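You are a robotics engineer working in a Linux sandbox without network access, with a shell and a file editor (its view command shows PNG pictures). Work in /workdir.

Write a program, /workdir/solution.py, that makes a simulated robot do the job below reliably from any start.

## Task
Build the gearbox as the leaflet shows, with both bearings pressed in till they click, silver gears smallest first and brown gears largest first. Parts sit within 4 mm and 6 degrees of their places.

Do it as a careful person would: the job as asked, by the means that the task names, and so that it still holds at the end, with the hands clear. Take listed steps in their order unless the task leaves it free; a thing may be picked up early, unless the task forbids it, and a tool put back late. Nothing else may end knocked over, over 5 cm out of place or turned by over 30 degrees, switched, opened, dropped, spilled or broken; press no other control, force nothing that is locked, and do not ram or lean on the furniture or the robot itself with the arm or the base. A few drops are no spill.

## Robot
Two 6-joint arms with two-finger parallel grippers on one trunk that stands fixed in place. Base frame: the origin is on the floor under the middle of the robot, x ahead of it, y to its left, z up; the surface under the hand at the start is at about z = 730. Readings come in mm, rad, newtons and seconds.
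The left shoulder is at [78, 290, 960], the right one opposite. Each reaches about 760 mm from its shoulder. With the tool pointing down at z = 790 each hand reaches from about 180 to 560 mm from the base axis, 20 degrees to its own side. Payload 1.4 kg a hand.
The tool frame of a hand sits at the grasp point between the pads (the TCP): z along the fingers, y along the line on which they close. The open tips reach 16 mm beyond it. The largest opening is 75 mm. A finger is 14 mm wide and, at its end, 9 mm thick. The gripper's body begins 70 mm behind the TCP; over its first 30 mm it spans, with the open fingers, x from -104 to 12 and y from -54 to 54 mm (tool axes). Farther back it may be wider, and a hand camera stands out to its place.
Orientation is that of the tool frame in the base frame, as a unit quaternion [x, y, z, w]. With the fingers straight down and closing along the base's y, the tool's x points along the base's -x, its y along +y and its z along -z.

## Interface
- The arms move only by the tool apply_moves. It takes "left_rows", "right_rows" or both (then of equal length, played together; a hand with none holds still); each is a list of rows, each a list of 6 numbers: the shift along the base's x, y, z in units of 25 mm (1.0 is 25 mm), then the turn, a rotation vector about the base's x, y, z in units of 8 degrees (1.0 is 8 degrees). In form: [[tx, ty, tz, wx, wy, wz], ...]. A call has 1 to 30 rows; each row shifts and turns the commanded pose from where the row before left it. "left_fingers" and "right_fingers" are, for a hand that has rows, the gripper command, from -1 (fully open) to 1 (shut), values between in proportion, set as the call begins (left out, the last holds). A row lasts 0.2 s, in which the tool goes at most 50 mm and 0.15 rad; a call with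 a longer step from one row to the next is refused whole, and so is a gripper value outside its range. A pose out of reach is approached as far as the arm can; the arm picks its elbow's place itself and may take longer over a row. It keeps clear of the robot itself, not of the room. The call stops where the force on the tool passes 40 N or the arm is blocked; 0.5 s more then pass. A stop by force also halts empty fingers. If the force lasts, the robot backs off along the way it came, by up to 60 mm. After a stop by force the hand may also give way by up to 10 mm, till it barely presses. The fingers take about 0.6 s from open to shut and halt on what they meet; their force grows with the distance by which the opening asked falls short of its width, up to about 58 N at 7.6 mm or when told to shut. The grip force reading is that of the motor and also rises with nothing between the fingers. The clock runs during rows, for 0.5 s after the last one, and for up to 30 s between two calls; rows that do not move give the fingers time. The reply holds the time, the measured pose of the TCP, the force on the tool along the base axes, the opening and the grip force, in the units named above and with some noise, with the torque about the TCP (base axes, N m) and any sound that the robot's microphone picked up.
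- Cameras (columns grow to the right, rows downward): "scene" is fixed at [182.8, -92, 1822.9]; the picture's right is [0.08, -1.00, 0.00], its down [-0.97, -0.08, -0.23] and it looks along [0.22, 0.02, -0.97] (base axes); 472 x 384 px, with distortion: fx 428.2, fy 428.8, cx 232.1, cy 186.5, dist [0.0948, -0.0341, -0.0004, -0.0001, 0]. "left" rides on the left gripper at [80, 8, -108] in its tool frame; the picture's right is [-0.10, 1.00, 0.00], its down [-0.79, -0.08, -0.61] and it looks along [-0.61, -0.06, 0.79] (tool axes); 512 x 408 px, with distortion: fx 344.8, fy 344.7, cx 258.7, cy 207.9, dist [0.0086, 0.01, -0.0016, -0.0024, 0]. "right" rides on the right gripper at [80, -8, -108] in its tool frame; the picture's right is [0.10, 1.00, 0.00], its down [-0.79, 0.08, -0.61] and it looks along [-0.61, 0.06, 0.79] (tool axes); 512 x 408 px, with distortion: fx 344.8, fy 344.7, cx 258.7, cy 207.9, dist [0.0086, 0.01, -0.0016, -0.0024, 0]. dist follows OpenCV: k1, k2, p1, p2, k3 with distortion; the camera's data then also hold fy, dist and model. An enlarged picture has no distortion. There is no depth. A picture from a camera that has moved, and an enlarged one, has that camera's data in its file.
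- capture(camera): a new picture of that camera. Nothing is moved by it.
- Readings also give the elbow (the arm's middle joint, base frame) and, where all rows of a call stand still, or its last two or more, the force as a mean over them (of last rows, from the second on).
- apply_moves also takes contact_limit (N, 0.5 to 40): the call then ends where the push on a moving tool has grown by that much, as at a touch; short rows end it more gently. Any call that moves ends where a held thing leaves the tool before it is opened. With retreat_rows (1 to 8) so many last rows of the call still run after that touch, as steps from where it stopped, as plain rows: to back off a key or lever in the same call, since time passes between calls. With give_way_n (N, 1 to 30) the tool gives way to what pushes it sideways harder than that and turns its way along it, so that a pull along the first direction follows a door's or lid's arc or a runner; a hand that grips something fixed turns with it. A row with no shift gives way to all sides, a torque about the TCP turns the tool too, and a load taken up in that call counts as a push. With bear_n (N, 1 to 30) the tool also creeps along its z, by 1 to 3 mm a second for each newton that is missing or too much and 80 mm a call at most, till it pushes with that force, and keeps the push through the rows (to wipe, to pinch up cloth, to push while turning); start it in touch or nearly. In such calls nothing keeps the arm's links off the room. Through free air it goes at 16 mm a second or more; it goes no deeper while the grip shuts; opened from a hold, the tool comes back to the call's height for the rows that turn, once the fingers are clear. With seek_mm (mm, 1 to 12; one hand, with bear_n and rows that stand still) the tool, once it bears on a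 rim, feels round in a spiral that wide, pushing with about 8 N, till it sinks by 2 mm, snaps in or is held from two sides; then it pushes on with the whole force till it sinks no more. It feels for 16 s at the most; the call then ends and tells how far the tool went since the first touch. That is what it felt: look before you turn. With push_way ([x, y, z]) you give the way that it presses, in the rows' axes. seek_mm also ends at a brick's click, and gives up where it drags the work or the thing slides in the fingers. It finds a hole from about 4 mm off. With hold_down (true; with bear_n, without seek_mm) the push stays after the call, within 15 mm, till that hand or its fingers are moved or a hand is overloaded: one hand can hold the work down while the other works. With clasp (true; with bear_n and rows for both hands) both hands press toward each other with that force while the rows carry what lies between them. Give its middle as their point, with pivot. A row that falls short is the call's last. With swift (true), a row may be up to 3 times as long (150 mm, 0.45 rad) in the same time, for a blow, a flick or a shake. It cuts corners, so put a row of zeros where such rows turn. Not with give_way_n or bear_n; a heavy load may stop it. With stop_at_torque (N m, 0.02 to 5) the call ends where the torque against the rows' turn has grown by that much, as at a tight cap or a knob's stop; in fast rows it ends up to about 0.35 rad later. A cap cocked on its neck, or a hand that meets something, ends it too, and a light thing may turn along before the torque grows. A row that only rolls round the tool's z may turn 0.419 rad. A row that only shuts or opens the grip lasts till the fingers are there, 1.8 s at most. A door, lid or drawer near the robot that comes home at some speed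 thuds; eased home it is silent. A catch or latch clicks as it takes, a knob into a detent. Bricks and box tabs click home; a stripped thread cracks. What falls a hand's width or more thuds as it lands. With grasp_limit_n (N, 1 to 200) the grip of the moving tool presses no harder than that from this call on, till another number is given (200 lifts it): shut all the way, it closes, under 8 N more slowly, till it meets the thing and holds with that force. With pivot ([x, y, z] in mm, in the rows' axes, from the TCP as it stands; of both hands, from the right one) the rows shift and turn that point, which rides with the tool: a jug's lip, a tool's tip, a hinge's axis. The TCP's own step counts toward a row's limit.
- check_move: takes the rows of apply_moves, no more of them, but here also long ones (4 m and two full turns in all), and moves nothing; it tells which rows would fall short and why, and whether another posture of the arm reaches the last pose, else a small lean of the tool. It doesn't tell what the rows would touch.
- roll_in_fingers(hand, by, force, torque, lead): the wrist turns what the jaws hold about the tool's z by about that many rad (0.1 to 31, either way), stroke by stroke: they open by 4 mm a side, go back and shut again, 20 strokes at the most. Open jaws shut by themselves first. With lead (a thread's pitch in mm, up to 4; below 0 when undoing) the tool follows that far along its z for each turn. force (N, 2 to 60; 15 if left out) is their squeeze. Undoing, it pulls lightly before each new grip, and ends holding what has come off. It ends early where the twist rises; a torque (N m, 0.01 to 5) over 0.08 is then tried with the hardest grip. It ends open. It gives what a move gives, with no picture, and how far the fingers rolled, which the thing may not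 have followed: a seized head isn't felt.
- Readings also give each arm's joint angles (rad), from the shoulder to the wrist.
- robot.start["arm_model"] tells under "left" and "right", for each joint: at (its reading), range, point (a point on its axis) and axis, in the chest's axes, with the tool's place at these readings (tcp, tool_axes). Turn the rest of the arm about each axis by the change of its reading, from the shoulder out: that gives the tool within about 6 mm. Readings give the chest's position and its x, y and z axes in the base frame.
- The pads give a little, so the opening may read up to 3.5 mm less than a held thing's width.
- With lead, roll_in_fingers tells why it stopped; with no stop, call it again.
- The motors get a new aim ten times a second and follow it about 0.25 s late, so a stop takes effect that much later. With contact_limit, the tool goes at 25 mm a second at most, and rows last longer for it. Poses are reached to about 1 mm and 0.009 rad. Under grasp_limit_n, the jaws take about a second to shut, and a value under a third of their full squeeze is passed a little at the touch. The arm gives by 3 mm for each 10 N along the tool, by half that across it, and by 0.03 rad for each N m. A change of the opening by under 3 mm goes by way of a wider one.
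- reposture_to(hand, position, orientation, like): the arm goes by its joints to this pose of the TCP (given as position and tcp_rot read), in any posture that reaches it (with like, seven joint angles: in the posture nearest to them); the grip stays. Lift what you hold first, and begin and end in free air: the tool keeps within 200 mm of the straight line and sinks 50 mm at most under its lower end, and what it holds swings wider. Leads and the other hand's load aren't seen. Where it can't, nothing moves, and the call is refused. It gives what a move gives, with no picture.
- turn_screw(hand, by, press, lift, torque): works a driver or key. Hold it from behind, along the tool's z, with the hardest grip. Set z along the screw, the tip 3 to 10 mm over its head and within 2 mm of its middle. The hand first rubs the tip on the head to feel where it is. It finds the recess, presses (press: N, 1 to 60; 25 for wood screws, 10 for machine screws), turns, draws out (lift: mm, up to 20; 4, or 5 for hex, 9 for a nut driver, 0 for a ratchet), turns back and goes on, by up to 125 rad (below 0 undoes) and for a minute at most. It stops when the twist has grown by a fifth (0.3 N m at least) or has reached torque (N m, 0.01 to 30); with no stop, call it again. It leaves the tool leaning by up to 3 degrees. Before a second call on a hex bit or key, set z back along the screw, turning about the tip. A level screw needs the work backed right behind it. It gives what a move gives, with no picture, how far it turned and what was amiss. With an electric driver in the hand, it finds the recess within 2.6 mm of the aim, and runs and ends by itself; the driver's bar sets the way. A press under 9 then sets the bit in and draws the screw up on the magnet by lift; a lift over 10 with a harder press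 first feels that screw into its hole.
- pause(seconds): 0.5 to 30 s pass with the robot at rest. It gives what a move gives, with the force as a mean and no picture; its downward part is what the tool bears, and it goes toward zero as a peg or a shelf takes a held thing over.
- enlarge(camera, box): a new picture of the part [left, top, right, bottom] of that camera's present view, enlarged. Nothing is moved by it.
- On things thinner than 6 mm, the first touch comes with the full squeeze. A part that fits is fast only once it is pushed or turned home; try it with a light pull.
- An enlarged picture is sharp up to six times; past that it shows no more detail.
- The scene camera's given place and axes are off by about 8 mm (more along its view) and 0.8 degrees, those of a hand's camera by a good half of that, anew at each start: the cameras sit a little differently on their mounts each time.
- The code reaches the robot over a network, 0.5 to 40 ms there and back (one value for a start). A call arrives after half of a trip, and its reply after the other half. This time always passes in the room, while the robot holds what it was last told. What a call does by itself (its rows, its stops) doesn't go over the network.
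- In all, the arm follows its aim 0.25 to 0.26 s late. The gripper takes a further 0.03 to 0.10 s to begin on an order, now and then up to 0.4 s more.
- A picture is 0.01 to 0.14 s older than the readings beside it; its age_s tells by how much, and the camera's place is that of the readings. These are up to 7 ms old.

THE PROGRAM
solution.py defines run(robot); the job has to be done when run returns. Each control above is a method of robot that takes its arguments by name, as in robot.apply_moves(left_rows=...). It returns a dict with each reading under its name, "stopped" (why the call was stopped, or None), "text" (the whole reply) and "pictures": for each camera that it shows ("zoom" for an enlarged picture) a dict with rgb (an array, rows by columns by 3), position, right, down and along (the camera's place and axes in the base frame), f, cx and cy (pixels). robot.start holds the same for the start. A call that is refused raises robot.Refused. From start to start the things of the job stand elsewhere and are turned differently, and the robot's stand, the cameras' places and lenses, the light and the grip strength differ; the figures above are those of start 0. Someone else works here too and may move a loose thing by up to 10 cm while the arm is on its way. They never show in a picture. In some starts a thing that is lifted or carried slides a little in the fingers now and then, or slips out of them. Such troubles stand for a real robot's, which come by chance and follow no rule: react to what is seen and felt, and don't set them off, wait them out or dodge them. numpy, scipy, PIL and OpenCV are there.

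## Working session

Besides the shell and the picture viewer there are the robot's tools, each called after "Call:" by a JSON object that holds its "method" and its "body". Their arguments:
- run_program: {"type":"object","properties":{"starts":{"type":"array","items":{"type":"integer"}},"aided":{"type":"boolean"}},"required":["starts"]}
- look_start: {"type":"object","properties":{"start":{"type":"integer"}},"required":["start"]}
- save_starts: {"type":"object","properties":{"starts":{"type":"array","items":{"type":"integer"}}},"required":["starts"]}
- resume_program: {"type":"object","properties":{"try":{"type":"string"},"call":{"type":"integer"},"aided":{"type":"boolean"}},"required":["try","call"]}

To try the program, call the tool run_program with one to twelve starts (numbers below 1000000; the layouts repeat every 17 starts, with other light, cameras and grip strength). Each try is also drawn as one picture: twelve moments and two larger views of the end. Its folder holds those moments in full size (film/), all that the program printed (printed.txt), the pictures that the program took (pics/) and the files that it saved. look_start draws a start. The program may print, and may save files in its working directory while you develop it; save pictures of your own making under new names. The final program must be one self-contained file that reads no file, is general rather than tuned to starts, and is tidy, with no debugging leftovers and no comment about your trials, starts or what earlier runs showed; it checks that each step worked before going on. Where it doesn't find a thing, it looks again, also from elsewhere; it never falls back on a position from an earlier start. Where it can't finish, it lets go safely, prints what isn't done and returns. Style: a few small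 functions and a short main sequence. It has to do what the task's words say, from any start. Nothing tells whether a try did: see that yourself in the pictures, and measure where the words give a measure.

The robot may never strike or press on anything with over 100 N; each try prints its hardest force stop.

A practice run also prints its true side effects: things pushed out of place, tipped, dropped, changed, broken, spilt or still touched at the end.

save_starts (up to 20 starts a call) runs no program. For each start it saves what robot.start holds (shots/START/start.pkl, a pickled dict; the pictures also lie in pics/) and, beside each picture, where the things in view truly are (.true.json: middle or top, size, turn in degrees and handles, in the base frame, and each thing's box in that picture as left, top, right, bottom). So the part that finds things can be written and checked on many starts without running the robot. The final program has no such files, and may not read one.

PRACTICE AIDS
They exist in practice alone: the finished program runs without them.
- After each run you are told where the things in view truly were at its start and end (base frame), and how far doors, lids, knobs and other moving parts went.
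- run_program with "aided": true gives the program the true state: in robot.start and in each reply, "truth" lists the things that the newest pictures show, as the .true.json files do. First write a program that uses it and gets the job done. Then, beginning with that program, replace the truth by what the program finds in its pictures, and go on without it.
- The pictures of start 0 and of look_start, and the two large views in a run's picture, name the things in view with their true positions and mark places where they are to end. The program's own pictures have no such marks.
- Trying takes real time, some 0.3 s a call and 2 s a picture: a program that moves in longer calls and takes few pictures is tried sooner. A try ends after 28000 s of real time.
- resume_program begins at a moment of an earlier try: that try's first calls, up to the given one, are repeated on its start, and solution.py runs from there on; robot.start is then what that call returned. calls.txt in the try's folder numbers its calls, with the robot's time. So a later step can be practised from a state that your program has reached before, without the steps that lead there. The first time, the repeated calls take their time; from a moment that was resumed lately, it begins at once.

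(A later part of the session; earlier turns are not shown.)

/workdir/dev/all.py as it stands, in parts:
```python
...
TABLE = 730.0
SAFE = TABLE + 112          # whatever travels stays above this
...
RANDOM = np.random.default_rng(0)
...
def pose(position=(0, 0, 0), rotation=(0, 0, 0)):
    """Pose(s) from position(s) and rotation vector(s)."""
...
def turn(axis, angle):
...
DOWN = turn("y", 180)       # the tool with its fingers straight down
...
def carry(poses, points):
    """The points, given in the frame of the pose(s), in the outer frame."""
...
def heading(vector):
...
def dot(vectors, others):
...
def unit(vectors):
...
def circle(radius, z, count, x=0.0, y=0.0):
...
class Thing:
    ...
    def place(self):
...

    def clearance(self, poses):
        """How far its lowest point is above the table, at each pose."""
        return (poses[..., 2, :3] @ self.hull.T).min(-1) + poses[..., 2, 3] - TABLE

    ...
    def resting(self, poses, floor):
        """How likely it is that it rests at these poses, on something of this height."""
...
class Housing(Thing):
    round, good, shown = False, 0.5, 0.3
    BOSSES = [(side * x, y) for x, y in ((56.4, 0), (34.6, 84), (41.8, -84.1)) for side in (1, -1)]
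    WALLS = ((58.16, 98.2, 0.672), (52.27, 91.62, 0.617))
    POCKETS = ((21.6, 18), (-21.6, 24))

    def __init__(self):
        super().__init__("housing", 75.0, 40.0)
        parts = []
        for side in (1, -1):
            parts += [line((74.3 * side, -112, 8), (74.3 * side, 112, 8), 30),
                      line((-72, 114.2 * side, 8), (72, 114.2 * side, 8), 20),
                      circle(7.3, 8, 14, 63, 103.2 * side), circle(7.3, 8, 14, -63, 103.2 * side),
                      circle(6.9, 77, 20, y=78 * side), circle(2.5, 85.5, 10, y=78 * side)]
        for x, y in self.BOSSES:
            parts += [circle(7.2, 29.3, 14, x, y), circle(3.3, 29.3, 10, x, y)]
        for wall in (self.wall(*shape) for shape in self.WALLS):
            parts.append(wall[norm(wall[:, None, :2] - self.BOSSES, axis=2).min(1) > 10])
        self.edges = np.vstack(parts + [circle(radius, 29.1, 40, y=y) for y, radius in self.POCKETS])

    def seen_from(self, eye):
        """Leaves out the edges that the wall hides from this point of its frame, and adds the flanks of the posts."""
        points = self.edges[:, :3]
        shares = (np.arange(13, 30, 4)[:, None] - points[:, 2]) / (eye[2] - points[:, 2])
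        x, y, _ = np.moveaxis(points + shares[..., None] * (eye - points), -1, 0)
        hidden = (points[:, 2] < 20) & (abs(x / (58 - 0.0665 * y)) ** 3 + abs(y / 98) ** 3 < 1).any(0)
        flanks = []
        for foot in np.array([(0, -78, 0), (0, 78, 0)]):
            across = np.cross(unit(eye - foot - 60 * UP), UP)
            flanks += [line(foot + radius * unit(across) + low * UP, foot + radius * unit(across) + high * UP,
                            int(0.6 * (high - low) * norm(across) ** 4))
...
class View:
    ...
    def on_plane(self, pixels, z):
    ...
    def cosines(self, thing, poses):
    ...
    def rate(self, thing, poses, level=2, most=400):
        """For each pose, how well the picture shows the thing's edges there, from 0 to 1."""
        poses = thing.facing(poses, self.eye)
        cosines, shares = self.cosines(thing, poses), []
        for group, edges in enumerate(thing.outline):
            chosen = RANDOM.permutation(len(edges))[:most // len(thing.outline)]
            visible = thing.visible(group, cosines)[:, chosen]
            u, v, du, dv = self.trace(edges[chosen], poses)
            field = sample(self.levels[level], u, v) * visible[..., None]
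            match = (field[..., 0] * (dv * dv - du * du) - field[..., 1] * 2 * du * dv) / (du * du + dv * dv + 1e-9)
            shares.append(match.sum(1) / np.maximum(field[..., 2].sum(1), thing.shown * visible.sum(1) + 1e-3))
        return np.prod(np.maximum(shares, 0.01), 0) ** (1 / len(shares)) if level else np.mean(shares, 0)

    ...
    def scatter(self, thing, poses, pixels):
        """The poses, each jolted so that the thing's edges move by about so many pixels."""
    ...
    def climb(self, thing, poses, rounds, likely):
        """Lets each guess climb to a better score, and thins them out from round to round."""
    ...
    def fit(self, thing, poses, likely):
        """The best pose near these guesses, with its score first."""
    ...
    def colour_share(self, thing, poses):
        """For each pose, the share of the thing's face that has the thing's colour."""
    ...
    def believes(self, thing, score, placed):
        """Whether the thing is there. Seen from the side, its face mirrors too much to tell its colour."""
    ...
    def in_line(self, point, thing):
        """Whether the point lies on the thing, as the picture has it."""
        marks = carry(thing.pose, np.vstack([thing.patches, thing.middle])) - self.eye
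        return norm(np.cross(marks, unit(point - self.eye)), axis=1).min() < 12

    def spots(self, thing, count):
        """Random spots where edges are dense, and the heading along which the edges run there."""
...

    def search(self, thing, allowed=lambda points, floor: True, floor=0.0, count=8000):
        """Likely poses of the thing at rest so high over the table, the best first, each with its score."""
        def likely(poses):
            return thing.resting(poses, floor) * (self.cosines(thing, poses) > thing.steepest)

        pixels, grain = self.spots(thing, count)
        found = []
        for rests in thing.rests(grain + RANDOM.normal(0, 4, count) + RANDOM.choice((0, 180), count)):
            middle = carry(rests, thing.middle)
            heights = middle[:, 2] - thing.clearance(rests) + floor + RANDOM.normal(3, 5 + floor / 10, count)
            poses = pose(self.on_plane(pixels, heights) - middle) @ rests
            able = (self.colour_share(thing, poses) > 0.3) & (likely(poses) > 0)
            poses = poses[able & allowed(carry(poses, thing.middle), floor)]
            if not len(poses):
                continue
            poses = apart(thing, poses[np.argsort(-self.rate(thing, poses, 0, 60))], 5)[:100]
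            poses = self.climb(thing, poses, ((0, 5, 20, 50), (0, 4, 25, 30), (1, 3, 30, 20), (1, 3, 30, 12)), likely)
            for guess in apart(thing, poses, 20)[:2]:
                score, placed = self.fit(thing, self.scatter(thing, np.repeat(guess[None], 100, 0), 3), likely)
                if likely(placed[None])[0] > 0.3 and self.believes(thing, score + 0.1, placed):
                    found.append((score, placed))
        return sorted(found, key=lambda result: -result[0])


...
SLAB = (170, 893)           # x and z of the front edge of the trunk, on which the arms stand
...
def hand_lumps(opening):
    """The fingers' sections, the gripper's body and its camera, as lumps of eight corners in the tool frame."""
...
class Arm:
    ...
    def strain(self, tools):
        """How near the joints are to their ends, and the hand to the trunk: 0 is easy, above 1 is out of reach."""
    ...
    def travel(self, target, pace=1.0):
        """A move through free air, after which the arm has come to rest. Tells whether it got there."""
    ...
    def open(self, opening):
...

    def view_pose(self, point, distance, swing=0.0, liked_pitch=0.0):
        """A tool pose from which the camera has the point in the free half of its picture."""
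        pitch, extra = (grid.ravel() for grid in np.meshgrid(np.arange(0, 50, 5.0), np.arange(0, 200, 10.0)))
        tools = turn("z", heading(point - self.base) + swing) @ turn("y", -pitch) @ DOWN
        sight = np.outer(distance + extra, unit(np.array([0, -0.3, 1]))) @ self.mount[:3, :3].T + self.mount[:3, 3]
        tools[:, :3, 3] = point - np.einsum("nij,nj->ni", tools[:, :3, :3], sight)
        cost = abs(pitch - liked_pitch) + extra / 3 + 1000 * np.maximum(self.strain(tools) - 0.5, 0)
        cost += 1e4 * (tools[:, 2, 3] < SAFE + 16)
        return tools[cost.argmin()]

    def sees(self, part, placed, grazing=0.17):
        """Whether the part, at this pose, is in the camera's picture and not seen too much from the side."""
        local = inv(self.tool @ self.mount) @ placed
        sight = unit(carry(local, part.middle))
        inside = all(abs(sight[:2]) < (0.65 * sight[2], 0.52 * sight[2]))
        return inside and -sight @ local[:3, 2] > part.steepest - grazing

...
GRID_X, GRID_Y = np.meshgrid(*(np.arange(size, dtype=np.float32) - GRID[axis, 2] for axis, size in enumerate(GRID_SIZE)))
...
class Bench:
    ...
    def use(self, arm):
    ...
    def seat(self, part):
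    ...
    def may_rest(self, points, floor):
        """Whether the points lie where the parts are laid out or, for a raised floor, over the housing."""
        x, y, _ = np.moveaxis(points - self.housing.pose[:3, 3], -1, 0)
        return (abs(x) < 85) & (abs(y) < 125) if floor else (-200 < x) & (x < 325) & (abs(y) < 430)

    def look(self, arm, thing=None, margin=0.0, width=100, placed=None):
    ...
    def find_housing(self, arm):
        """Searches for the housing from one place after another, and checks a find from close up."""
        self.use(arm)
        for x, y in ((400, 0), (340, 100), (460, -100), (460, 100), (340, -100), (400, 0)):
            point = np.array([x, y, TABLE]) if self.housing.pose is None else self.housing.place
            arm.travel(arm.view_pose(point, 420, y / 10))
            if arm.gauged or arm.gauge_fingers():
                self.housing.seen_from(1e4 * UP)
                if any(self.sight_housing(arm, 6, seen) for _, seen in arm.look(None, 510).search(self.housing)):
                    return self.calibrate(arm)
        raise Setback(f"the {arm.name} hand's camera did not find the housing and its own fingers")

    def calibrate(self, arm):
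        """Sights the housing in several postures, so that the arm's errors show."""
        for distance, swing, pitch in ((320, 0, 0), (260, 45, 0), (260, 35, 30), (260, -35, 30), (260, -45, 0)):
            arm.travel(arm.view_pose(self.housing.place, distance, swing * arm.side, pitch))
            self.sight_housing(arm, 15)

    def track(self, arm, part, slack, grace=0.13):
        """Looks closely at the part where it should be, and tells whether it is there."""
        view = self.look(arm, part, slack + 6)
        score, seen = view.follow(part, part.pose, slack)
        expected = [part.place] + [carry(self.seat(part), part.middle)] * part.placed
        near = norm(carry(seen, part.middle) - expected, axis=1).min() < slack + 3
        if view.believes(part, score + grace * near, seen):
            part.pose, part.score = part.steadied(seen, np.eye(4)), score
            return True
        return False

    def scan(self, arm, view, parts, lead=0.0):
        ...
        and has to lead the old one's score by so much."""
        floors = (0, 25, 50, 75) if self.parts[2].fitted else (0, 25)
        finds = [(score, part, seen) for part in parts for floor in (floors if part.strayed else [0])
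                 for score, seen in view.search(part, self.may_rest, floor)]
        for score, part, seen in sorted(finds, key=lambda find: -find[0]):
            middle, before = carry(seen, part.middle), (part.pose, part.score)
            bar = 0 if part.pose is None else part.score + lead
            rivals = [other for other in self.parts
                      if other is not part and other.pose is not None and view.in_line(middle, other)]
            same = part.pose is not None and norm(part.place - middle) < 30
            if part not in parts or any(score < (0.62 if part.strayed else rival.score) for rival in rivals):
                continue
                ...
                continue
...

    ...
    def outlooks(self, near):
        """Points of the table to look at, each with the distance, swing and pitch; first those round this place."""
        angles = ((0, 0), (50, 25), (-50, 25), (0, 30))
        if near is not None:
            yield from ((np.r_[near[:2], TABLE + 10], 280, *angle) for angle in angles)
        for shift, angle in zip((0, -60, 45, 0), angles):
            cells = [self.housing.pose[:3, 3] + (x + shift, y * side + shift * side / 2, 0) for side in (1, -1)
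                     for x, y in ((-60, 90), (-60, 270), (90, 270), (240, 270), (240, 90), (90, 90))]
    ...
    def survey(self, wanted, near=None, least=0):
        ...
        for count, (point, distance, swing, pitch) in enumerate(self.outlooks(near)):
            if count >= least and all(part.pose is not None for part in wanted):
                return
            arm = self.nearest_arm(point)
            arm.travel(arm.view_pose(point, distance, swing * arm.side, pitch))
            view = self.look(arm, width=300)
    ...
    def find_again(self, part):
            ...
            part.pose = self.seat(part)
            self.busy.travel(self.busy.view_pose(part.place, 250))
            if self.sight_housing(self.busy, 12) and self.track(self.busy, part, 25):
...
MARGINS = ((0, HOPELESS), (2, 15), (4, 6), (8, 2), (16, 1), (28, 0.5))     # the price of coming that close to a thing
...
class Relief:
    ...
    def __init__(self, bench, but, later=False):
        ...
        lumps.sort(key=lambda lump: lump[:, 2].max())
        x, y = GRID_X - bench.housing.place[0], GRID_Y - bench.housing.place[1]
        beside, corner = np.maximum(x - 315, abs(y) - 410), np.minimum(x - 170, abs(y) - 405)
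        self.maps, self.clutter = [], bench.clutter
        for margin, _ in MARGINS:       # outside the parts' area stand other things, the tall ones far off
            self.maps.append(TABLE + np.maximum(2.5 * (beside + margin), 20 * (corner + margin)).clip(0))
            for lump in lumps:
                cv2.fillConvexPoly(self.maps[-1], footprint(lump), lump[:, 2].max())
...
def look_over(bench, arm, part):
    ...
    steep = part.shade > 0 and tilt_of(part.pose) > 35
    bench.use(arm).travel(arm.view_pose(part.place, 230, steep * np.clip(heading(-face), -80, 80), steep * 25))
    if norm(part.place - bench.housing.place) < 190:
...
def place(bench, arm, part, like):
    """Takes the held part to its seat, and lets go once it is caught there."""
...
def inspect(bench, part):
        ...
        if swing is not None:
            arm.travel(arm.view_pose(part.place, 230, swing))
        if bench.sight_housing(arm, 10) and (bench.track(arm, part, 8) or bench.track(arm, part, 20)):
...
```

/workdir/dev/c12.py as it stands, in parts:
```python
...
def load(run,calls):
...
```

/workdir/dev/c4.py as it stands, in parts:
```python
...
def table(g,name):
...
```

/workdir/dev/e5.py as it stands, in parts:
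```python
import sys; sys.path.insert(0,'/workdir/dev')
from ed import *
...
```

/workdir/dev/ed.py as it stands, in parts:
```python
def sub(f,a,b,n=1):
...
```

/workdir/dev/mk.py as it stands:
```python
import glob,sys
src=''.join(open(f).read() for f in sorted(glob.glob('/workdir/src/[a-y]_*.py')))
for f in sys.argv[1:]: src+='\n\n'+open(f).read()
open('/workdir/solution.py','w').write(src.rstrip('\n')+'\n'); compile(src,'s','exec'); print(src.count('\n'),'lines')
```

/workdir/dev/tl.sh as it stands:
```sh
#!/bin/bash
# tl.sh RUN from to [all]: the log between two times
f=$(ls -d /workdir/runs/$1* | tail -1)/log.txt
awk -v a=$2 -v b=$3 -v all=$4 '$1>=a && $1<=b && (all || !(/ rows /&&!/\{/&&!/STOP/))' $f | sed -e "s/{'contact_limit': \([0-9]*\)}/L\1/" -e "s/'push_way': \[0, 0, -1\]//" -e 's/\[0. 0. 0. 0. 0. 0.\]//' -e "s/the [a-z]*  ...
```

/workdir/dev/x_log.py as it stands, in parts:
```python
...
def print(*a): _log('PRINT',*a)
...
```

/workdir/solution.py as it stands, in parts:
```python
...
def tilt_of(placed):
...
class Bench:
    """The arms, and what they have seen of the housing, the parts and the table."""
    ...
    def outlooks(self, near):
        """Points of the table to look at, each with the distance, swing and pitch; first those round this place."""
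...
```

```bash
cd /workdir/dev; cat ed.py; python3 - <<'E'
import sys; sys.path.insert(0,'/workdir/dev')
from ed import *
sub('c','''        return np.prod(np.maximum(shares, 0.01), 0)''','''        shares[2:] = [share + 0.3 * cosines ** 6 for share in shares[2:]]       # little texture shows end on
        return np.prod(np.maximum(shares, 0.01), 0)''')
sub('c','''        marks = carry(thing.pose, np.vstack([thing.patches, thing.middle])) - self.eye
        return norm(np.cross(marks, unit(point - self.eye)), axis=1).min() < 12
''','''        return norm(np.cross(thing.marks() - self.eye, unit(point - self.eye)), axis=1).min() < 12
''')
sub('b','''    def clearance(self, poses):''','''    def marks(self):
        """The points of it at which something else might be seen by mistake."""
        return carry(self.pose, np.vstack([self.patches, self.middle]))

    def clearance(self, poses):''')
sub('b','''        self.edges = np.vstack(parts + [circle(radius, 29.1, 40, y=y) for y, radius in self.POCKETS])
''','''        self.edges = np.vstack(parts + [circle(radius, 29.1, 40, y=y) for y, radius in self.POCKETS])
        self.fitted, self.score = True, 0.5

    def marks(self):
        return carry(self.pose, [(0, y, z) for y in (-78, 78) for z in (40, 55, 70)])

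    def fence(self, x, y, margin):
        """The height of the other things on the table. They stand outside the parts' area, the tall ones far off."""
        x, y = x - self.place[0], abs(y - self.place[1])
        beside, corner = np.maximum(x - 315, y - 410), np.minimum(x - 170, y - 405)
        return TABLE + np.maximum(2.5 * (beside + margin), 20 * (corner + margin)).clip(0)
''')
sub('f','''        x, y = GRID_X - bench.housing.place[0], GRID_Y - bench.housing.place[1]
        beside, corner = np.maximum(x - 315, abs(y) - 410), np.minimum(x - 170, abs(y) - 405)
''','')
sub('f','''        for margin, _ in MARGINS:       # outside the parts' area stand other things, the tall ones far off
            self.maps.append(TABLE + np.maximum(2.5 * (beside + margin), 20 * (corner + margin)).clip(0))
''','''        for margin, _ in MARGINS:
            self.maps.append(bench.housing.fence(GRID_X, GRID_Y, margin))
''')
s=open('/workdir/src/c_vision.py').read()
i=s.index('    def search(')
s=s[:i]+'''    def candidates(self, thing, allowed, floor, count=8000):
        """Fits of the thing at rest so high over the table, each with its score."""
        def likely(poses):
            return thing.resting(poses, floor) * (self.cosines(thing, poses) > thing.steepest)

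        pixels, grain = self.spots(thing, count)
        for rests in thing.rests(grain + RANDOM.normal(0, 4, count) + RANDOM.choice((0, 180), count)):
            middle = carry(rests, thing.middle)
            heights = middle[:, 2] - thing.clearance(rests) + floor + RANDOM.normal(3, 5 + floor / 10, count)
            poses = pose(self.on_plane(pixels, heights) - middle) @ rests
            able = (self.colour_share(thing, poses) > 0.3) & (likely(poses) > 0)
            poses = poses[able & allowed(carry(poses, thing.middle), floor)]
            if not len(poses):
                continue
            poses = poses[np.argsort(-self.rate(thing, poses, 0, 60))]
            poses = poses[apart(thing, poses, 5)[:100]]
            poses = self.climb(thing, poses, ((0, 5, 20, 50), (0, 4, 25, 30), (1, 3, 30, 20), (1, 3, 30, 12)), likely)
            for guess in poses[apart(thing, poses, 20)[:2]]:
                score, placed = self.fit(thing, self.scatter(thing, np.repeat(guess[None], 100, 0), 3), likely)
                if likely(placed[None])[0] > 0.3 and self.believes(thing, score + 0.1, placed):
                    yield score, placed

    def search(self, thing, allowed=lambda points, floor: True, floors=(0,)):
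        """Likely poses of the thing, the best first, each with its score."""
        found = [find for floor in floors for find in self.candidates(thing, allowed, floor)]
        found.sort(key=lambda find: -find[0])
        return [found[index] for index in apart(thing, np.reshape([placed for _, placed in found], (-1, 4, 4)), 12)]


def apart(thing, poses, step):
    """The index of the first of the poses in each square of this size."""
    squares = np.floor(carry(poses, thing.middle)[:, :2] / step) @ (1, 1e4)
    return np.sort(np.unique(squares, return_index=True)[1])


'''
open('/workdir/src/c_vision.py','w').write(s)
s=open('/workdir/src/d_arm.py').read()
i,j=s.index('    def view_pose('),s.index('    def sees(')
s=s[:i]+'''    def view_poses(self, point, distance, swing, pitch):
        """Tool poses from which the camera has the point in the free half of its picture, and how ill each suits."""
        aside, lean, extra = np.reshape(np.meshgrid(range(-60, 61, 20), range(0, 50, 5), range(0, 200, 10)), (3, -1))
        tools = turn("z", heading(point - self.base) + swing + aside) @ turn("y", -lean) @ DOWN
        sight = unit(np.array([0, -0.3, 1])) @ self.mount[:3, :3].T
        tools[:, :3, 3] = point - dot(tools[:, :3, :3], (np.outer(distance + extra, sight) + self.mount[:3, 3])[:, None])
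        back = carry(tools, self.mount[:3, 3]) - point
        past_trunk = point[0] + back[:, 0] * np.clip((SLAB[1] - point[2]) / back[:, 2], 0, 1) - SLAB[0]
        cost = abs(lean - pitch) + abs(aside) + extra / 3 + (30 - past_trunk).clip(0)
        return tools, cost + 1000 * (self.strain(tools) - 0.5).clip(0) + 1e4 * (tools[:, 2, 3] < SAFE + 16)

'''+s[j:]
open('/workdir/src/d_arm.py','w').write(s)
sub('e','''        return (abs(x) < 85) & (abs(y) < 125) if floor else (-200 < x) & (x < 325) & (abs(y) < 430)
''','''        if floor:
            return (abs(x) < 85) & (abs(y) < 125)
        return (-200 < x) & (x < 325) & (abs(y) < 430) & ((abs(x) > 45) | (abs(y) > 90))

    def face(self, arm, point, distance, swing=0.0, pitch=0.0):
        """Brings the arm's camera before the point, or as near there as it gets."""
        tools, cost = self.use(arm).view_poses(point, distance, swing, pitch)
        if self.housing.pose is not None:
            x, y, z = np.moveaxis(carry(tools, np.vstack(hand_lumps(75))), -1, 0)
            cost += 10 * (self.housing.fence(x, y, 20) - z).max(1).clip(0, 100)
        try:
            arm.travel(tools[cost.argmin()])
        except Setback as setback:
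            print(f"Looking from here, as {setback}.")
''')
sub('e','''        self.use(arm)
        for x, y in''','''        for x, y in''')
sub('e','arm.travel(arm.view_pose(point, 420, y / 10))','self.face(arm, point, 420, y / 10)')
sub('e','arm.travel(arm.view_pose(self.housing.place, distance, swing * arm.side, pitch))','self.face(arm, self.housing.place, distance, swing * arm.side, pitch)')
sub('e','arm.travel(arm.view_pose(point, distance, swing * arm.side, pitch))','self.face(arm, point, distance, swing * arm.side, pitch)')
sub('e','self.busy.travel(self.busy.view_pose(part.place, 250))','self.face(self.busy, part.place, 250)')
sub('g','bench.use(arm).travel(arm.view_pose(part.place, 230, steep * np.clip(heading(-face), -80, 80), steep * 25))','bench.face(arm, part.place, 230, steep * np.clip(heading(-face), -80, 80), steep * 25)')
sub('g','arm.travel(arm.view_pose(part.place, 230, swing))','bench.face(arm, part.place, 230, swing)')
sub('e','''[part.place] + [carry(self.seat(part), part.middle)] * part.placed''','''[part.place] + ([carry(self.seat(part), part.middle)] if part.placed else [])''')
sub('e','''        floors = (0, 25, 50, 75) if self.parts[2].fitted else (0, 25)
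        finds = [(score, part, seen) for part in parts for floor in (floors if part.strayed else [0])
                 for score, seen in view.search(part, self.may_rest, floor)]
''','''        anywhere = (0, 10, 30, 55, 80) if self.parts[2].fitted else (0, 10, 30)
        laid_out = (0, 0, 0) if len(parts) < 4 else (0,)
        finds = [(score, part, seen) for part in parts
                 for score, seen in view.search(part, self.may_rest, anywhere if part.strayed else laid_out)]
''')
sub('e','''            rivals = [other for other in self.parts
                      if other is not part''','''            rivals = [other for other in self.parts + [self.housing] * isinstance(part, Shaft)
                      if other is not part''')
sub('e','(0.62 if part.strayed else rival.score)','(part.good + 0.07 if part.strayed else rival.score)')
sub('e','''        angles = ((0, 0), (50, 25), (-50, 25), (0, 30))
        if near is not None:
            yield from ((np.r_[near[:2], TABLE + 10], 280, *angle) for angle in angles)
        for shift, angle in zip((0, -60, 45, 0), angles):
''','''        if near is not None:
            yield from ((np.r_[near[:2], TABLE + 10], 280, *angle) for angle in ((0, 0), (50, 25), (-50, 25), (0, 30)))
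        for shift, *angle in ((0, 0, 0), (-60, 40, 0), (45, -40, 0), (20, 0, 25)):
''')
E
grep -n "view_pose\b\|view_pose(" ../src/*.py *.py | grep -v "^all.py" | cut -c1-120; sed -i 's/_wrap(View,.search.,after=lambda r,v,th,\*a,\*\*k:r and getattr(th,.strayed.,False) and _log(.  find#%d.%v.n,th.name,\*a\[1:\],/_wrap(View,"search",after=lambda r,v,th,*a,**k:r and getattr(th,"strayed",False) and _log("  find#%d"%v.n,th.name,/' x_log.py; grep -c '"search"' x_log.py; python3 c40.py
```

```text
def sub(f,a,b,n=1):
    p=[g for g in __import__('glob').glob('/workdir/src/'+f+'_*.py')][0] if len(f)==1 else f
    s=open(p).read(); assert a in s,(f,a); open(p,'w').write(s.replace(a,b) if n==0 else s.replace(a,b,n))
def func(f,name,new):
    """replace a whole function/method"""
    import re
    p=[g for g in __import__('glob').glob('/workdir/src/'+f+'_*.py')][0]; s=open(p).read()
    m=re.search(r'^( *)def '+name+r'\(',s,re.M); ind=m[1]
    e=re.search(r'\n+(?= {0,%d}\S)'%len(ind),s[m.end():]); end=m.end()+e.start() if e else len(s.rstrip('\n'))
    if new.strip(): s=s[:m.start()]+new.strip('\n')+s[end:]
    else: s=s[:m.start()].rstrip('\n')+s[end:]
    open(p,'w').write(s)
x_stair.py:6:        arm.travel(arm.view_pose(np.array([400,0,TABLE]) if H.pose is None else H.place,420 if H.pose is No
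x_survey.py:9:            arm.travel(arm.view_pose(np.array([400,0,TABLE]) if H.pose is None else H.place,420 if H.pose 
x_survey.py:22:                arm.travel(arm.view_pose(H.pose[:3,3]+(x,y,0),340))
1
1 22/v/25[ 0 53  0 53] 22/v/32[ 0 51  0  0] 31/v/32[59 56 58 57] 31/v/43[62 60 58 63] 29/v/17[57 57  0 56] 29/v/20[62 61 59 61] 48/v/31[58 55 56 54] 48/v/43[66 61 66 64] 39/v/24[0 0 0 0] 39/v/32[ 0 45  0  0] 56/v/23[ 0 50  0 50] 56/v/30[0 0 0 0] 63/v/17[ 0 50  0 50] 63/v/18[48 47 50 50] 65/v/34[58 61 55 59] 65/v/45[63 60 64 62]
0 18/v/23[48 45 48 48] 20/v/23[58 56 56 56] 25/v/19[52 52 53 53] 25/v/22[54 55 54 54] 28/v/17[58 59 59 58] 32/v/45[64 64 64 64] 34/v/17[63 62 62 63] 34/v/21[56 58 57 57] 36/v/23[60 59 59 60] 44/v/27[0 0 0 0] 47/v/17[56 57 57 57] 50/v/31[59 59 58 59] 53/v/24[58 59 58 59] 54/v/21[61 60 59 59] 57/v/27[48 50 49 50] 58/v/27[64 64 63 64] 59/v/21[49 48 49 48] 59/v/24[46 47 45 47] 60/v/22[49 50 50 50] 61/v/30[0 0 0 0] 62/v/17[53 53 53 54] 64/v/17[56 56 56 56]
0.61 32/v/24 [ 35. 324.  39.] 2.0 | 0.58 56/v/33 [ -11. -108.   35.] 5.0 | 0.52 29/v/47 [  13. -114.   53.] 2.0 | 0.46 64/v/42 [  15. -109.   19.] 9.0 | 0.46 58/v/39 [ 214. -199.   41.] 66.0 | 0.45 65/v/19 [-73. -21.  26.] 17.0 | 0.44 59/v/45 [112. 102. -11.] 71.0 | 0.43 22/v/42 [ -1. -77.  33.] 2.0 | 0.43 63/v/26 [329. 119.  36.] 69.0 | 0.42 39/v/40 [ 155. -281.   21.] 6.0 | 0.42 56/v/42 [ 158. -278.   53.] 8.0 | 0.42 63/v/41 [362.  49.  23.] 9.0 | 0.41 63/v/26 [502.  82.   4.] 82.0 | 0.41 63/v/41 [326.  62. -15.] 82.0 | 
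```

```bash
cd /workdir/dev; python3 - <<'E'
import sys; sys.path.insert(0,'/workdir/dev')
from ed import *
sub('e','''            if count >= least and all(part.pose is not None for part in wanted):
                return
''','''            bar = 0.06 if count < 2 * least else -1
            if count >= least and all(part.pose is not None and part.score > part.good + bar for part in wanted):
                return
''')
E
./tl.sh 038_start61 205 292 | grep -vE "see#.*housing" | cut -c1-170 | tail -36
```

```text
 210.2 steer off 0.45
 211.8 l rows 4 [0. 0. -14.3 0. -0. 0. ] L13 -> [316.1 -101.2 777.8] F [0.6 1.4 11.2] w 26.4 s0.00 
 211.8 err [-0. -0.9 1.3] tilt 0.2
 228.8 l rows 10 {'bear_n': 15, , 'seek_mm': 6} -> [317. -103.5 781.5] F [4.7 0.8 6.6] w 26.5 s0.00 went: [-1.4, -1.5, 0.8]
 228.8 err [-0.4 -3.2 2.3] tilt 3.2
 230.2 see#59 small bearing 0.24 c0.0 [307.6 -104.6 769.5] d [-0.6 0.5 0.2] tilt 8.6
 230.2 see#59 small bearing 0.30 c0.0 [308. -101.1 778.7] d [-0.2 4. 9.4] tilt 8.0
 230.2 hold small bearing [0.5 0.2 18.1] slant 24.9 side 0.0 w 26.5
 230.2 err [-12. 4.1 7.7] tilt 0.8
 233.9 l rows 9 [12.4 -4.2 1.3 0.1 0.8 -0.8] L14 -> [316.6 -100.7 790.5] F [0.1 0.5 0.8] w 26.5 s0.00 
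 233.9 err [-1. -0.7 14.4] tilt 0.5
 236.6 l rows 6 [0.9 0.7 -5.4 0. -0.5 -0.7] L14 -> [317.4 -99.6 786.2] F [-1.6 1.7 1.2] w 26.5 s0.00 
 236.6 err [-1.4 -0.2 8.5] tilt 0.3
 238.8 l rows 7 [1.3 0.2 0.5 0.1 -0.3 0. ] L14 -> [317.2 -101.3 787. ] F [-0.1 0.1 0.9] w 26.5 s0.00 
 238.8 err [0.4 0.5 9.5] tilt 0.2
 238.8 steer off 0.61
 240.7 l rows 4 [0. 0. -15.5 -0. -0. -0. ] L13 -> [317.9 -98.4 777.7] F [-3.2 2.8 2.1] w 26.5 s0.00 STOP force
 240.7 err [0.4 0.2 1.3] tilt 0.3
 258.1 l rows 10 {'bear_n': 15, , 'seek_mm': 9} -> [315.3 -103.5 778.1] F [2.7 -1.8 6.2] w 26.5 s0.00 went: [-2.0, -2.1, 1.0]
 258.1 err [-0.2 -3.1 2.6] tilt 4.2
 259.5 see#66 small bearing 0.18 c0.0 [306.3 -98.9 768.5] d [-0.6 1.6 2.7] tilt 6.6
 259.5 see#66 small bearing 0.33 c0.0 [302.9 -119.7 762.6] d [-4. -19.3 -3.2] tilt 16.7
 259.5 hold small bearing [0.5 0.2 18.1] slant 24.9 side 0.0 w 26.5
 259.5 err [-12.5 9.5 6. ] tilt 0.8
 263.0 l rows 9 [12.7 -9.5 3. -0.2 0.8 0.4] L14 -> [316.9 -100.7 792.1] F [-0.1 0.3 1. ] w 26.5 s0.00 
 263.0 err [-1. -0.7 15.3] tilt 0.2
 265.0 l rows 6 [1. 0.7 -6.3 0.2 -0.2 -0.1] L14 -> [318.7 -99.2 786.8] F [0.6 0.4 1. ] w 26.5 s0.00 
 265.0 err [-0.6 0.8 9.8] tilt 0.3
 265.0 steer off 1.00
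 266.9 l rows 4 [0. 0. -15.8 -0. 0. -0. ] L13 -> [318.8 -100.3 779.1] F [-0.4 2.2 2.9] w 26.5 s0.00 STOP force
 266.9 err [-0. -0.6 1.3] tilt 0.4
 284.3 l rows 10 {'bear_n': 15, , 'seek_mm': 9} -> [314.6 -102.3 778.9] F [5.4 0.6 7.4] w 26.5 s0.00 went: [-1.2, -1.7, 1.0]
 284.3 err [-0.4 -3.2 2.4] tilt 3.6
 285.6 PRINT Trying again: the small bearing did not go in.
 290.8 == deliver left small bearing calls 159
 290.8 == set_down left calls 159
```

```bash
cd /workdir/dev; ./tl.sh 038_start61 165 210 | grep -vE "see#.*housing" | cut -c1-150 | tail -22;  python3 lv.py 038_start61 53 58 59r
```

```text
 174.1 l rows 3 fingers -0.12 -> [555.3 184.7 861. ] F [-1. -0.3 -0.4] w 41.9 s0.00 
 180.3 l rows 24 [32.1 -0.2 -89.4 0.3 -0.3 0. ] L14 -> [583.2 184.4 770.5] F [-0.9 0.6 1.1] w 41.9 s0.00 
 180.3 see#48 small bearing 0.90 c1.0 [591. 185. 728.6] d [-0.5 0.8 0.8] tilt 1.4
 182.3 l rows 6 [4.4 -1.9 -13.3 0.2 -0.3 -0.3] L14 -> [586.2 184.6 757.9] F [-0.9 -0.5 1.7] w 41.9 s0.00 
 182.3 see#49 small bearing 0.89 c1.0 [591.7 184.9 730. ] d [0.8 -0.1 1.4] tilt 1.7
 182.3 steer off 0.82
 183.7 l rows 3 [-0.3 -0.7 -11.7 0. 0. -0. ] L14 -> [585. 182.4 746.6] F [0.2 0.2 1. ] w 41.9 s0.00 
 183.7 see#50 small bearing 0.88 c1.0 [593.2 185.1 728.6] d [1.7 0.2 -1.4] tilt 0.8
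 185.6 l rows 5 fingers 1 -> [585.5 182.4 746.4] F [1.6 1. 3.5] w 26.4 s0.00 
 190.5 == deliver left small bearing calls 115
 190.5 see#51 small bearing 0.76 c1.0 [593.8 184.8 846.7] d [1. -0.1 -0.8] tilt 1.2
 190.5 hold small bearing [0.6 -0.1 18.2] slant 24.9 side -0.0 w 26.4
 190.5 == place left small bearing calls 116
 198.2 err [-6.5 27. 85.8] tilt 0.8
 204.8 l rows 20 [6.7 -26.8 -72.9 -0.7 0.3 -1. ] L14 -> [315.2 -101.8 792.7] F [-1.7 1.4 0.7] w 26.4 s0.00 
 204.8 see#53 small bearing 0.53 c0.6 [317.1 -110.2 775.6] d [0.2 -0.1 0.1] tilt 0.5
 204.8 hold small bearing [0.5 0.2 18.1] slant 24.9 side 0.0 w 26.4
 204.8 err [-0.4 -1.5 16.9] tilt 0.5
 207.5 l rows 8 [1.7 1.3 -7.9 0.4 0.4 -9.2] L14 -> [317.3 -98.6 785.6] F [-1.3 -0.9 0.7] w 26.4 s0.00 
 207.5 err [0.4 1.4 8.6] tilt 1.1Traceback (most recent call last):
  File "/workdir/dev/lv.py", line 9, in <module>
    name,T,T0,sc,slack,sh=pickle.load(open(f'{run}/v/{n}.fit','rb')); draw(v,P[name],T,S,(0,255,0),im); tag+=f' {name} {sc:.2f}'
                                                                      ~~~~^^^^^^^^^^^^^^^^^^^^^^^^^^^^
  File "/workdir/dev/lib.py", line 14, in draw
    T=thing.facing(T,view.eye); c=view.cosines(thing,T[None]); E=np.vstack([e[thing.visible(g,c)[0]>0] for g,e in enumerate(thing.outline)])
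                                                                                                                            ^^^^^^^^^^^^^
AttributeError: 'Housing' object has no attribute 'outline'
```

View /workdir/dev/t.png

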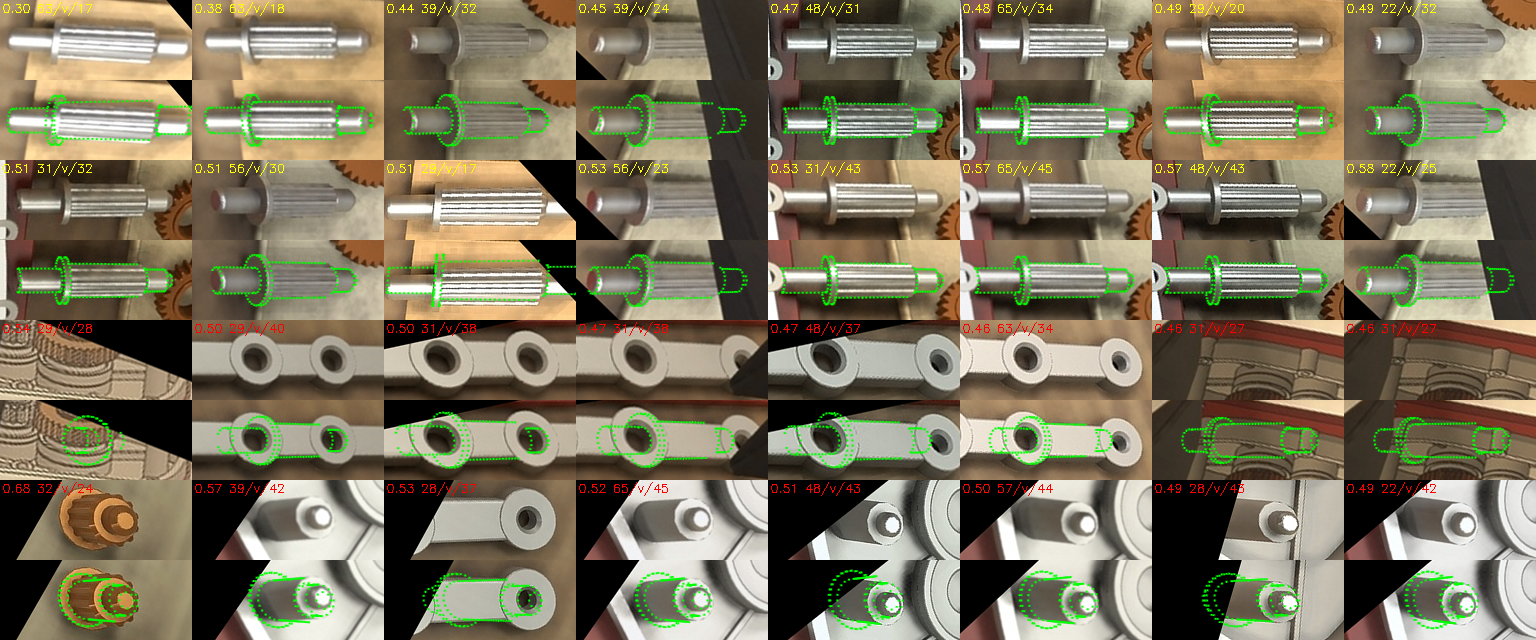

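```bash
cd /workdir/dev; python3 lv.py 038_start61 51 53 59r
```

```text
(no output)
```

View /workdir/dev/t.png

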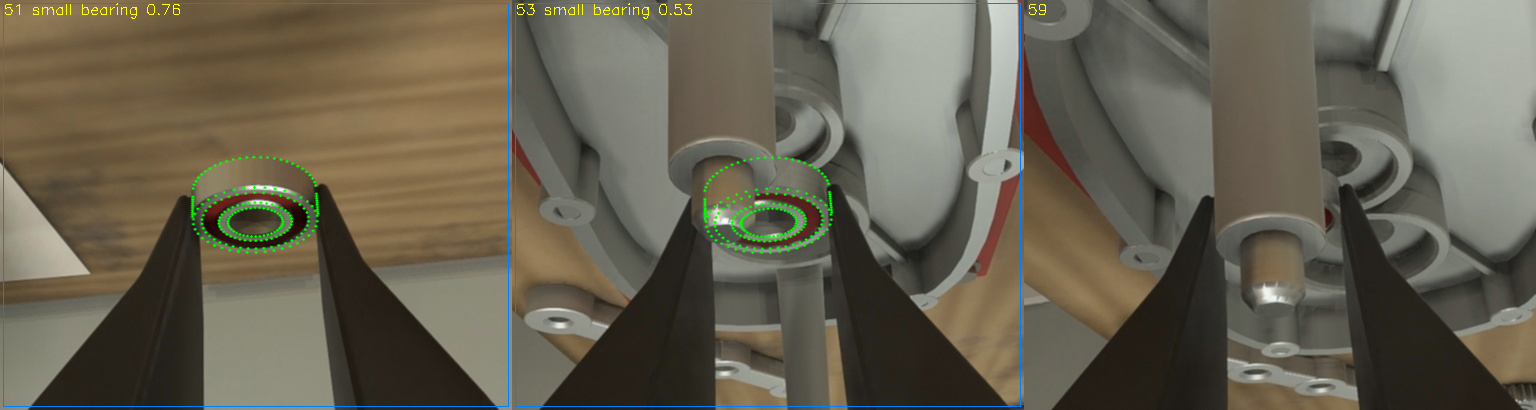

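```bash
cd /workdir/dev; cat > c41.py <<'E'
import glob,re,numpy as np
for name in('small bearing','large bearing'):
  out=[]
  for d in sorted(glob.glob('/workdir/runs/03[138]_start*')):
    L=open(d+'/log.txt').read().split('\n'); ctx=''
    for i,l in enumerate(L):
        if '== ' in l: ctx=l
        if 'seek_mm' in l and name in ctx:
            e=lambda s:np.array(re.search(r'\[(.*)\]',s)[1].split(),float)
            a=[x for x in L[i-4:i] if ' err ' in x][-1]; b=[x for x in L[i:i+5] if ' err ' in x][:1]; t=float(l.split()[0])-float(a.split()[0])
            a=e(a); b=e(b[0]) if b else a*np.nan
            out.append((a[2],'%.1f/%.1f>%.1f/%.1f %ds%s'%(a[2],np.hypot(*a[:2]),b[2],np.hypot(*b[:2]),t,'*' if 'snap' in l else '')))
  print(name,' | '.join(o[1] for o in sorted(out)))
E
python3 c41.py
```

```text
small bearing -2.2/0.9>-2.3/0.5 17s | -2.2/1.2>-1.5/1.1 17s | -1.9/1.3>-1.7/1.4 17s | -1.5/0.4>-1.2/0.5 17s | -0.8/1.6>-1.0/1.4 17s | -0.7/2.4>-0.8/2.5 17s | -0.6/0.3>0.5/0.5 17s | -0.6/0.4>0.1/0.7 17s | -0.6/1.0>0.8/1.2 17s | -0.2/0.6>0.9/1.2 16s | 0.0/0.3>1.0/0.8 17s | 0.3/0.7>1.4/0.7 17s | 0.4/0.7>1.9/1.3 17s | 0.5/0.9>-0.3/1.4 16s | 0.6/0.3>2.1/0.5 17s | 0.6/0.6>-1.0/2.5 17s | 0.6/1.7>0.6/2.6 17s | 0.7/0.8>2.0/1.0 17s | 0.7/1.6>1.3/1.7 17s | 0.8/1.3>2.1/2.1 17s | 0.8/2.1>0.4/1.7 17s | 1.1/0.5>1.4/0.8 17s | 1.1/0.8>1.5/1.2 17s | 1.1/1.4>0.9/0.5 17s | 1.3/0.4>2.6/3.1 17s | 1.3/0.6>2.4/3.2 17s | 1.3/0.9>2.3/3.2 17s | 1.3/1.6>1.3/1.5 17s | 1.5/0.6>2.6/1.2 17s | 1.5/1.6>2.7/0.9 17s | 1.7/1.5>-0.6/0.7 17s | 1.9/0.5>2.1/0.8 17s | 2.0/1.7>1.4/0.5 17s | 2.1/0.4>3.5/1.3 17s | 2.1/1.9>2.7/1.7 17s | 2.9/1.3>2.8/0.9 17s
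large bearing -0.4/0.4>-0.4/0.4 15s* | 1.5/0.7>1.1/0.5 17s | 1.6/0.0>2.1/0.1 17s | 1.6/0.4>2.0/0.3 17s | 1.8/0.4>2.4/0.4 17s | 1.9/0.9>2.6/1.0 17s | 2.0/0.2>2.6/0.4 17s | 2.2/0.3>2.6/0.2 17s | 2.2/0.3>3.7/0.2 17s | 2.5/0.6>2.6/0.5 17s | 2.7/0.0>3.6/0.2 17s | 2.9/0.5>3.7/0.5 17s | 3.0/0.5>3.4/0.1 17s | 3.2/1.3>3.9/1.4 17s | 4.0/0.7>4.3/1.0 17s | 4.2/0.6>4.3/0.7 17s | 4.3/0.1>4.7/0.2 17s | 4.5/0.1>5.1/0.4 17s | 4.7/0.7>2.1/1.2 17s | 4.8/0.1>6.0/0.1 17s | 4.9/0.7>6.0/0.6 17s | 4.9/0.7>6.2/0.8 17s | 5.2/0.5>6.1/0.2 17s | 5.2/0.6>6.1/0.6 17s | 5.4/0.7>6.1/0.6 17s | 6.5/0.6>2.1/0.6 17s | 6.5/1.8>2.5/0.9 19s | 6.6/0.7>1.7/0.5 17s
```

```bash
cd /workdir/dev; python3 mk.py x_log.py; python3 -m pyflakes ../solution.py 2>/dev/null | head -5; cat > c42.py <<'E'
from lib import *
class R: start=pickle.load(open('/workdir/shots/14/start.pkl','rb'))
b=Bench(R); b.housing.pose=pose((325,-55,730))
for near in(None,):
  for i,(p,d,s,pi) in enumerate(b.outlooks(near)):
    arm=min(b.arms,key=lambda a:norm(p-a.base)); out=[]
    arm.travel=lambda T:out.append(T); b.use=lambda a:a; t=time.time()
    b.face(arm,p,d,s*arm.side,pi); T=out[0]
    if i%12<6 or i>35: print(i,p[:2],T[:3,3].round(),'swing %.0f pitch %.0f strain %.2f'%(heading(-T[:3,0])-heading(p-arm.base),180-tilt_of(T),arm.strain(T)),end=' | ' if i%2==0 else '\n')
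print(time.time()-t)
E
python3 c42.py
```

```text
1719 lines
0 [265.  35.] [243.  71. 940.] swing 0 pitch 0 strain 0.00 | 1 [265. 215.] [228. 235. 940.] swing 0 pitch 0 strain 0.00
2 [415. 215.] [375. 229. 940.] swing 0 pitch 0 strain 0.00 | 3 [565. 215.] [489. 232. 929.] swing 0 pitch 10 strain 0.00
4 [565.  35.] [483.  83. 922.] swing -0 pitch 15 strain 0.26 | 5 [415.  35.] [369.  75. 935.] swing -0 pitch 5 strain 0.00
12 [205.   5.] [168.  26. 940.] swing 40 pitch 0 strain 0.00 | 13 [205. 185.] [163. 188. 940.] swing 40 pitch 0 strain 0.00
14 [355. 185.] [314. 176. 940.] swing 40 pitch 0 strain 0.00 | 15 [505. 185.] [449. 163. 935.] swing 40 pitch 5 strain 0.00
16 [505.   5.] [410.  -1. 922.] swing 40 pitch 15 strain 0.13 | 17 [355.   5.] [314.  13. 940.] swing 40 pitch 0 strain 0.12
24 [310.   57.5] [310. 100. 940.] swing -40 pitch 0 strain 0.00 | 25 [310.  237.5] [289. 274. 940.] swing -40 pitch 0 strain 0.00
26 [460.  237.5] [436. 272. 940.] swing -40 pitch 0 strain 0.04 | 27 [610.  237.5] [516. 253. 922.] swing 0 pitch 15 strain 0.00
28 [610.   57.5] [558. 173. 902.] swing -40 pitch 25 strain 0.45 | 29 [460.   57.5] [445. 116. 935.] swing -40 pitch 5 strain 0.18
36 [285.  45.] [215. 131. 913.] swing 0 pitch 20 strain 0.00 | 37 [285. 225.] [229. 248. 935.] swing 0 pitch 5 strain 0.00
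38 [435. 225.] [312. 254. 902.] swing -0 pitch 25 strain 0.00 | 39 [585. 225.] [460. 247. 902.] swing 0 pitch 25 strain 0.00
40 [585.  45.] [473. 104. 902.] swing 0 pitch 25 strain 0.00 | 41 [435.  45.] [333. 120. 902.] swing 0 pitch 25 strain 0.00
42 [ 285. -155.] [ 222. -200.  931.] swing 0 pitch 10 strain 0.00 | 43 [ 285. -335.] [ 225. -330.  937.] swing -0 pitch 5 strain 0.00
44 [ 435. -335.] [ 308. -327.  904.] swing -0 pitch 25 strain 0.00 | 45 [ 585. -335.] [ 458. -330.  904.] swing 0 pitch 25 strain 0.00
46 [ 585. -155.] [ 464. -192.  904.] swing 0 pitch 25 strain 0.00 | 47 [ 435. -155.] [ 318. -204.  904.] swing 0 pitch 25 strain 0.00
0.01202845573425293
```

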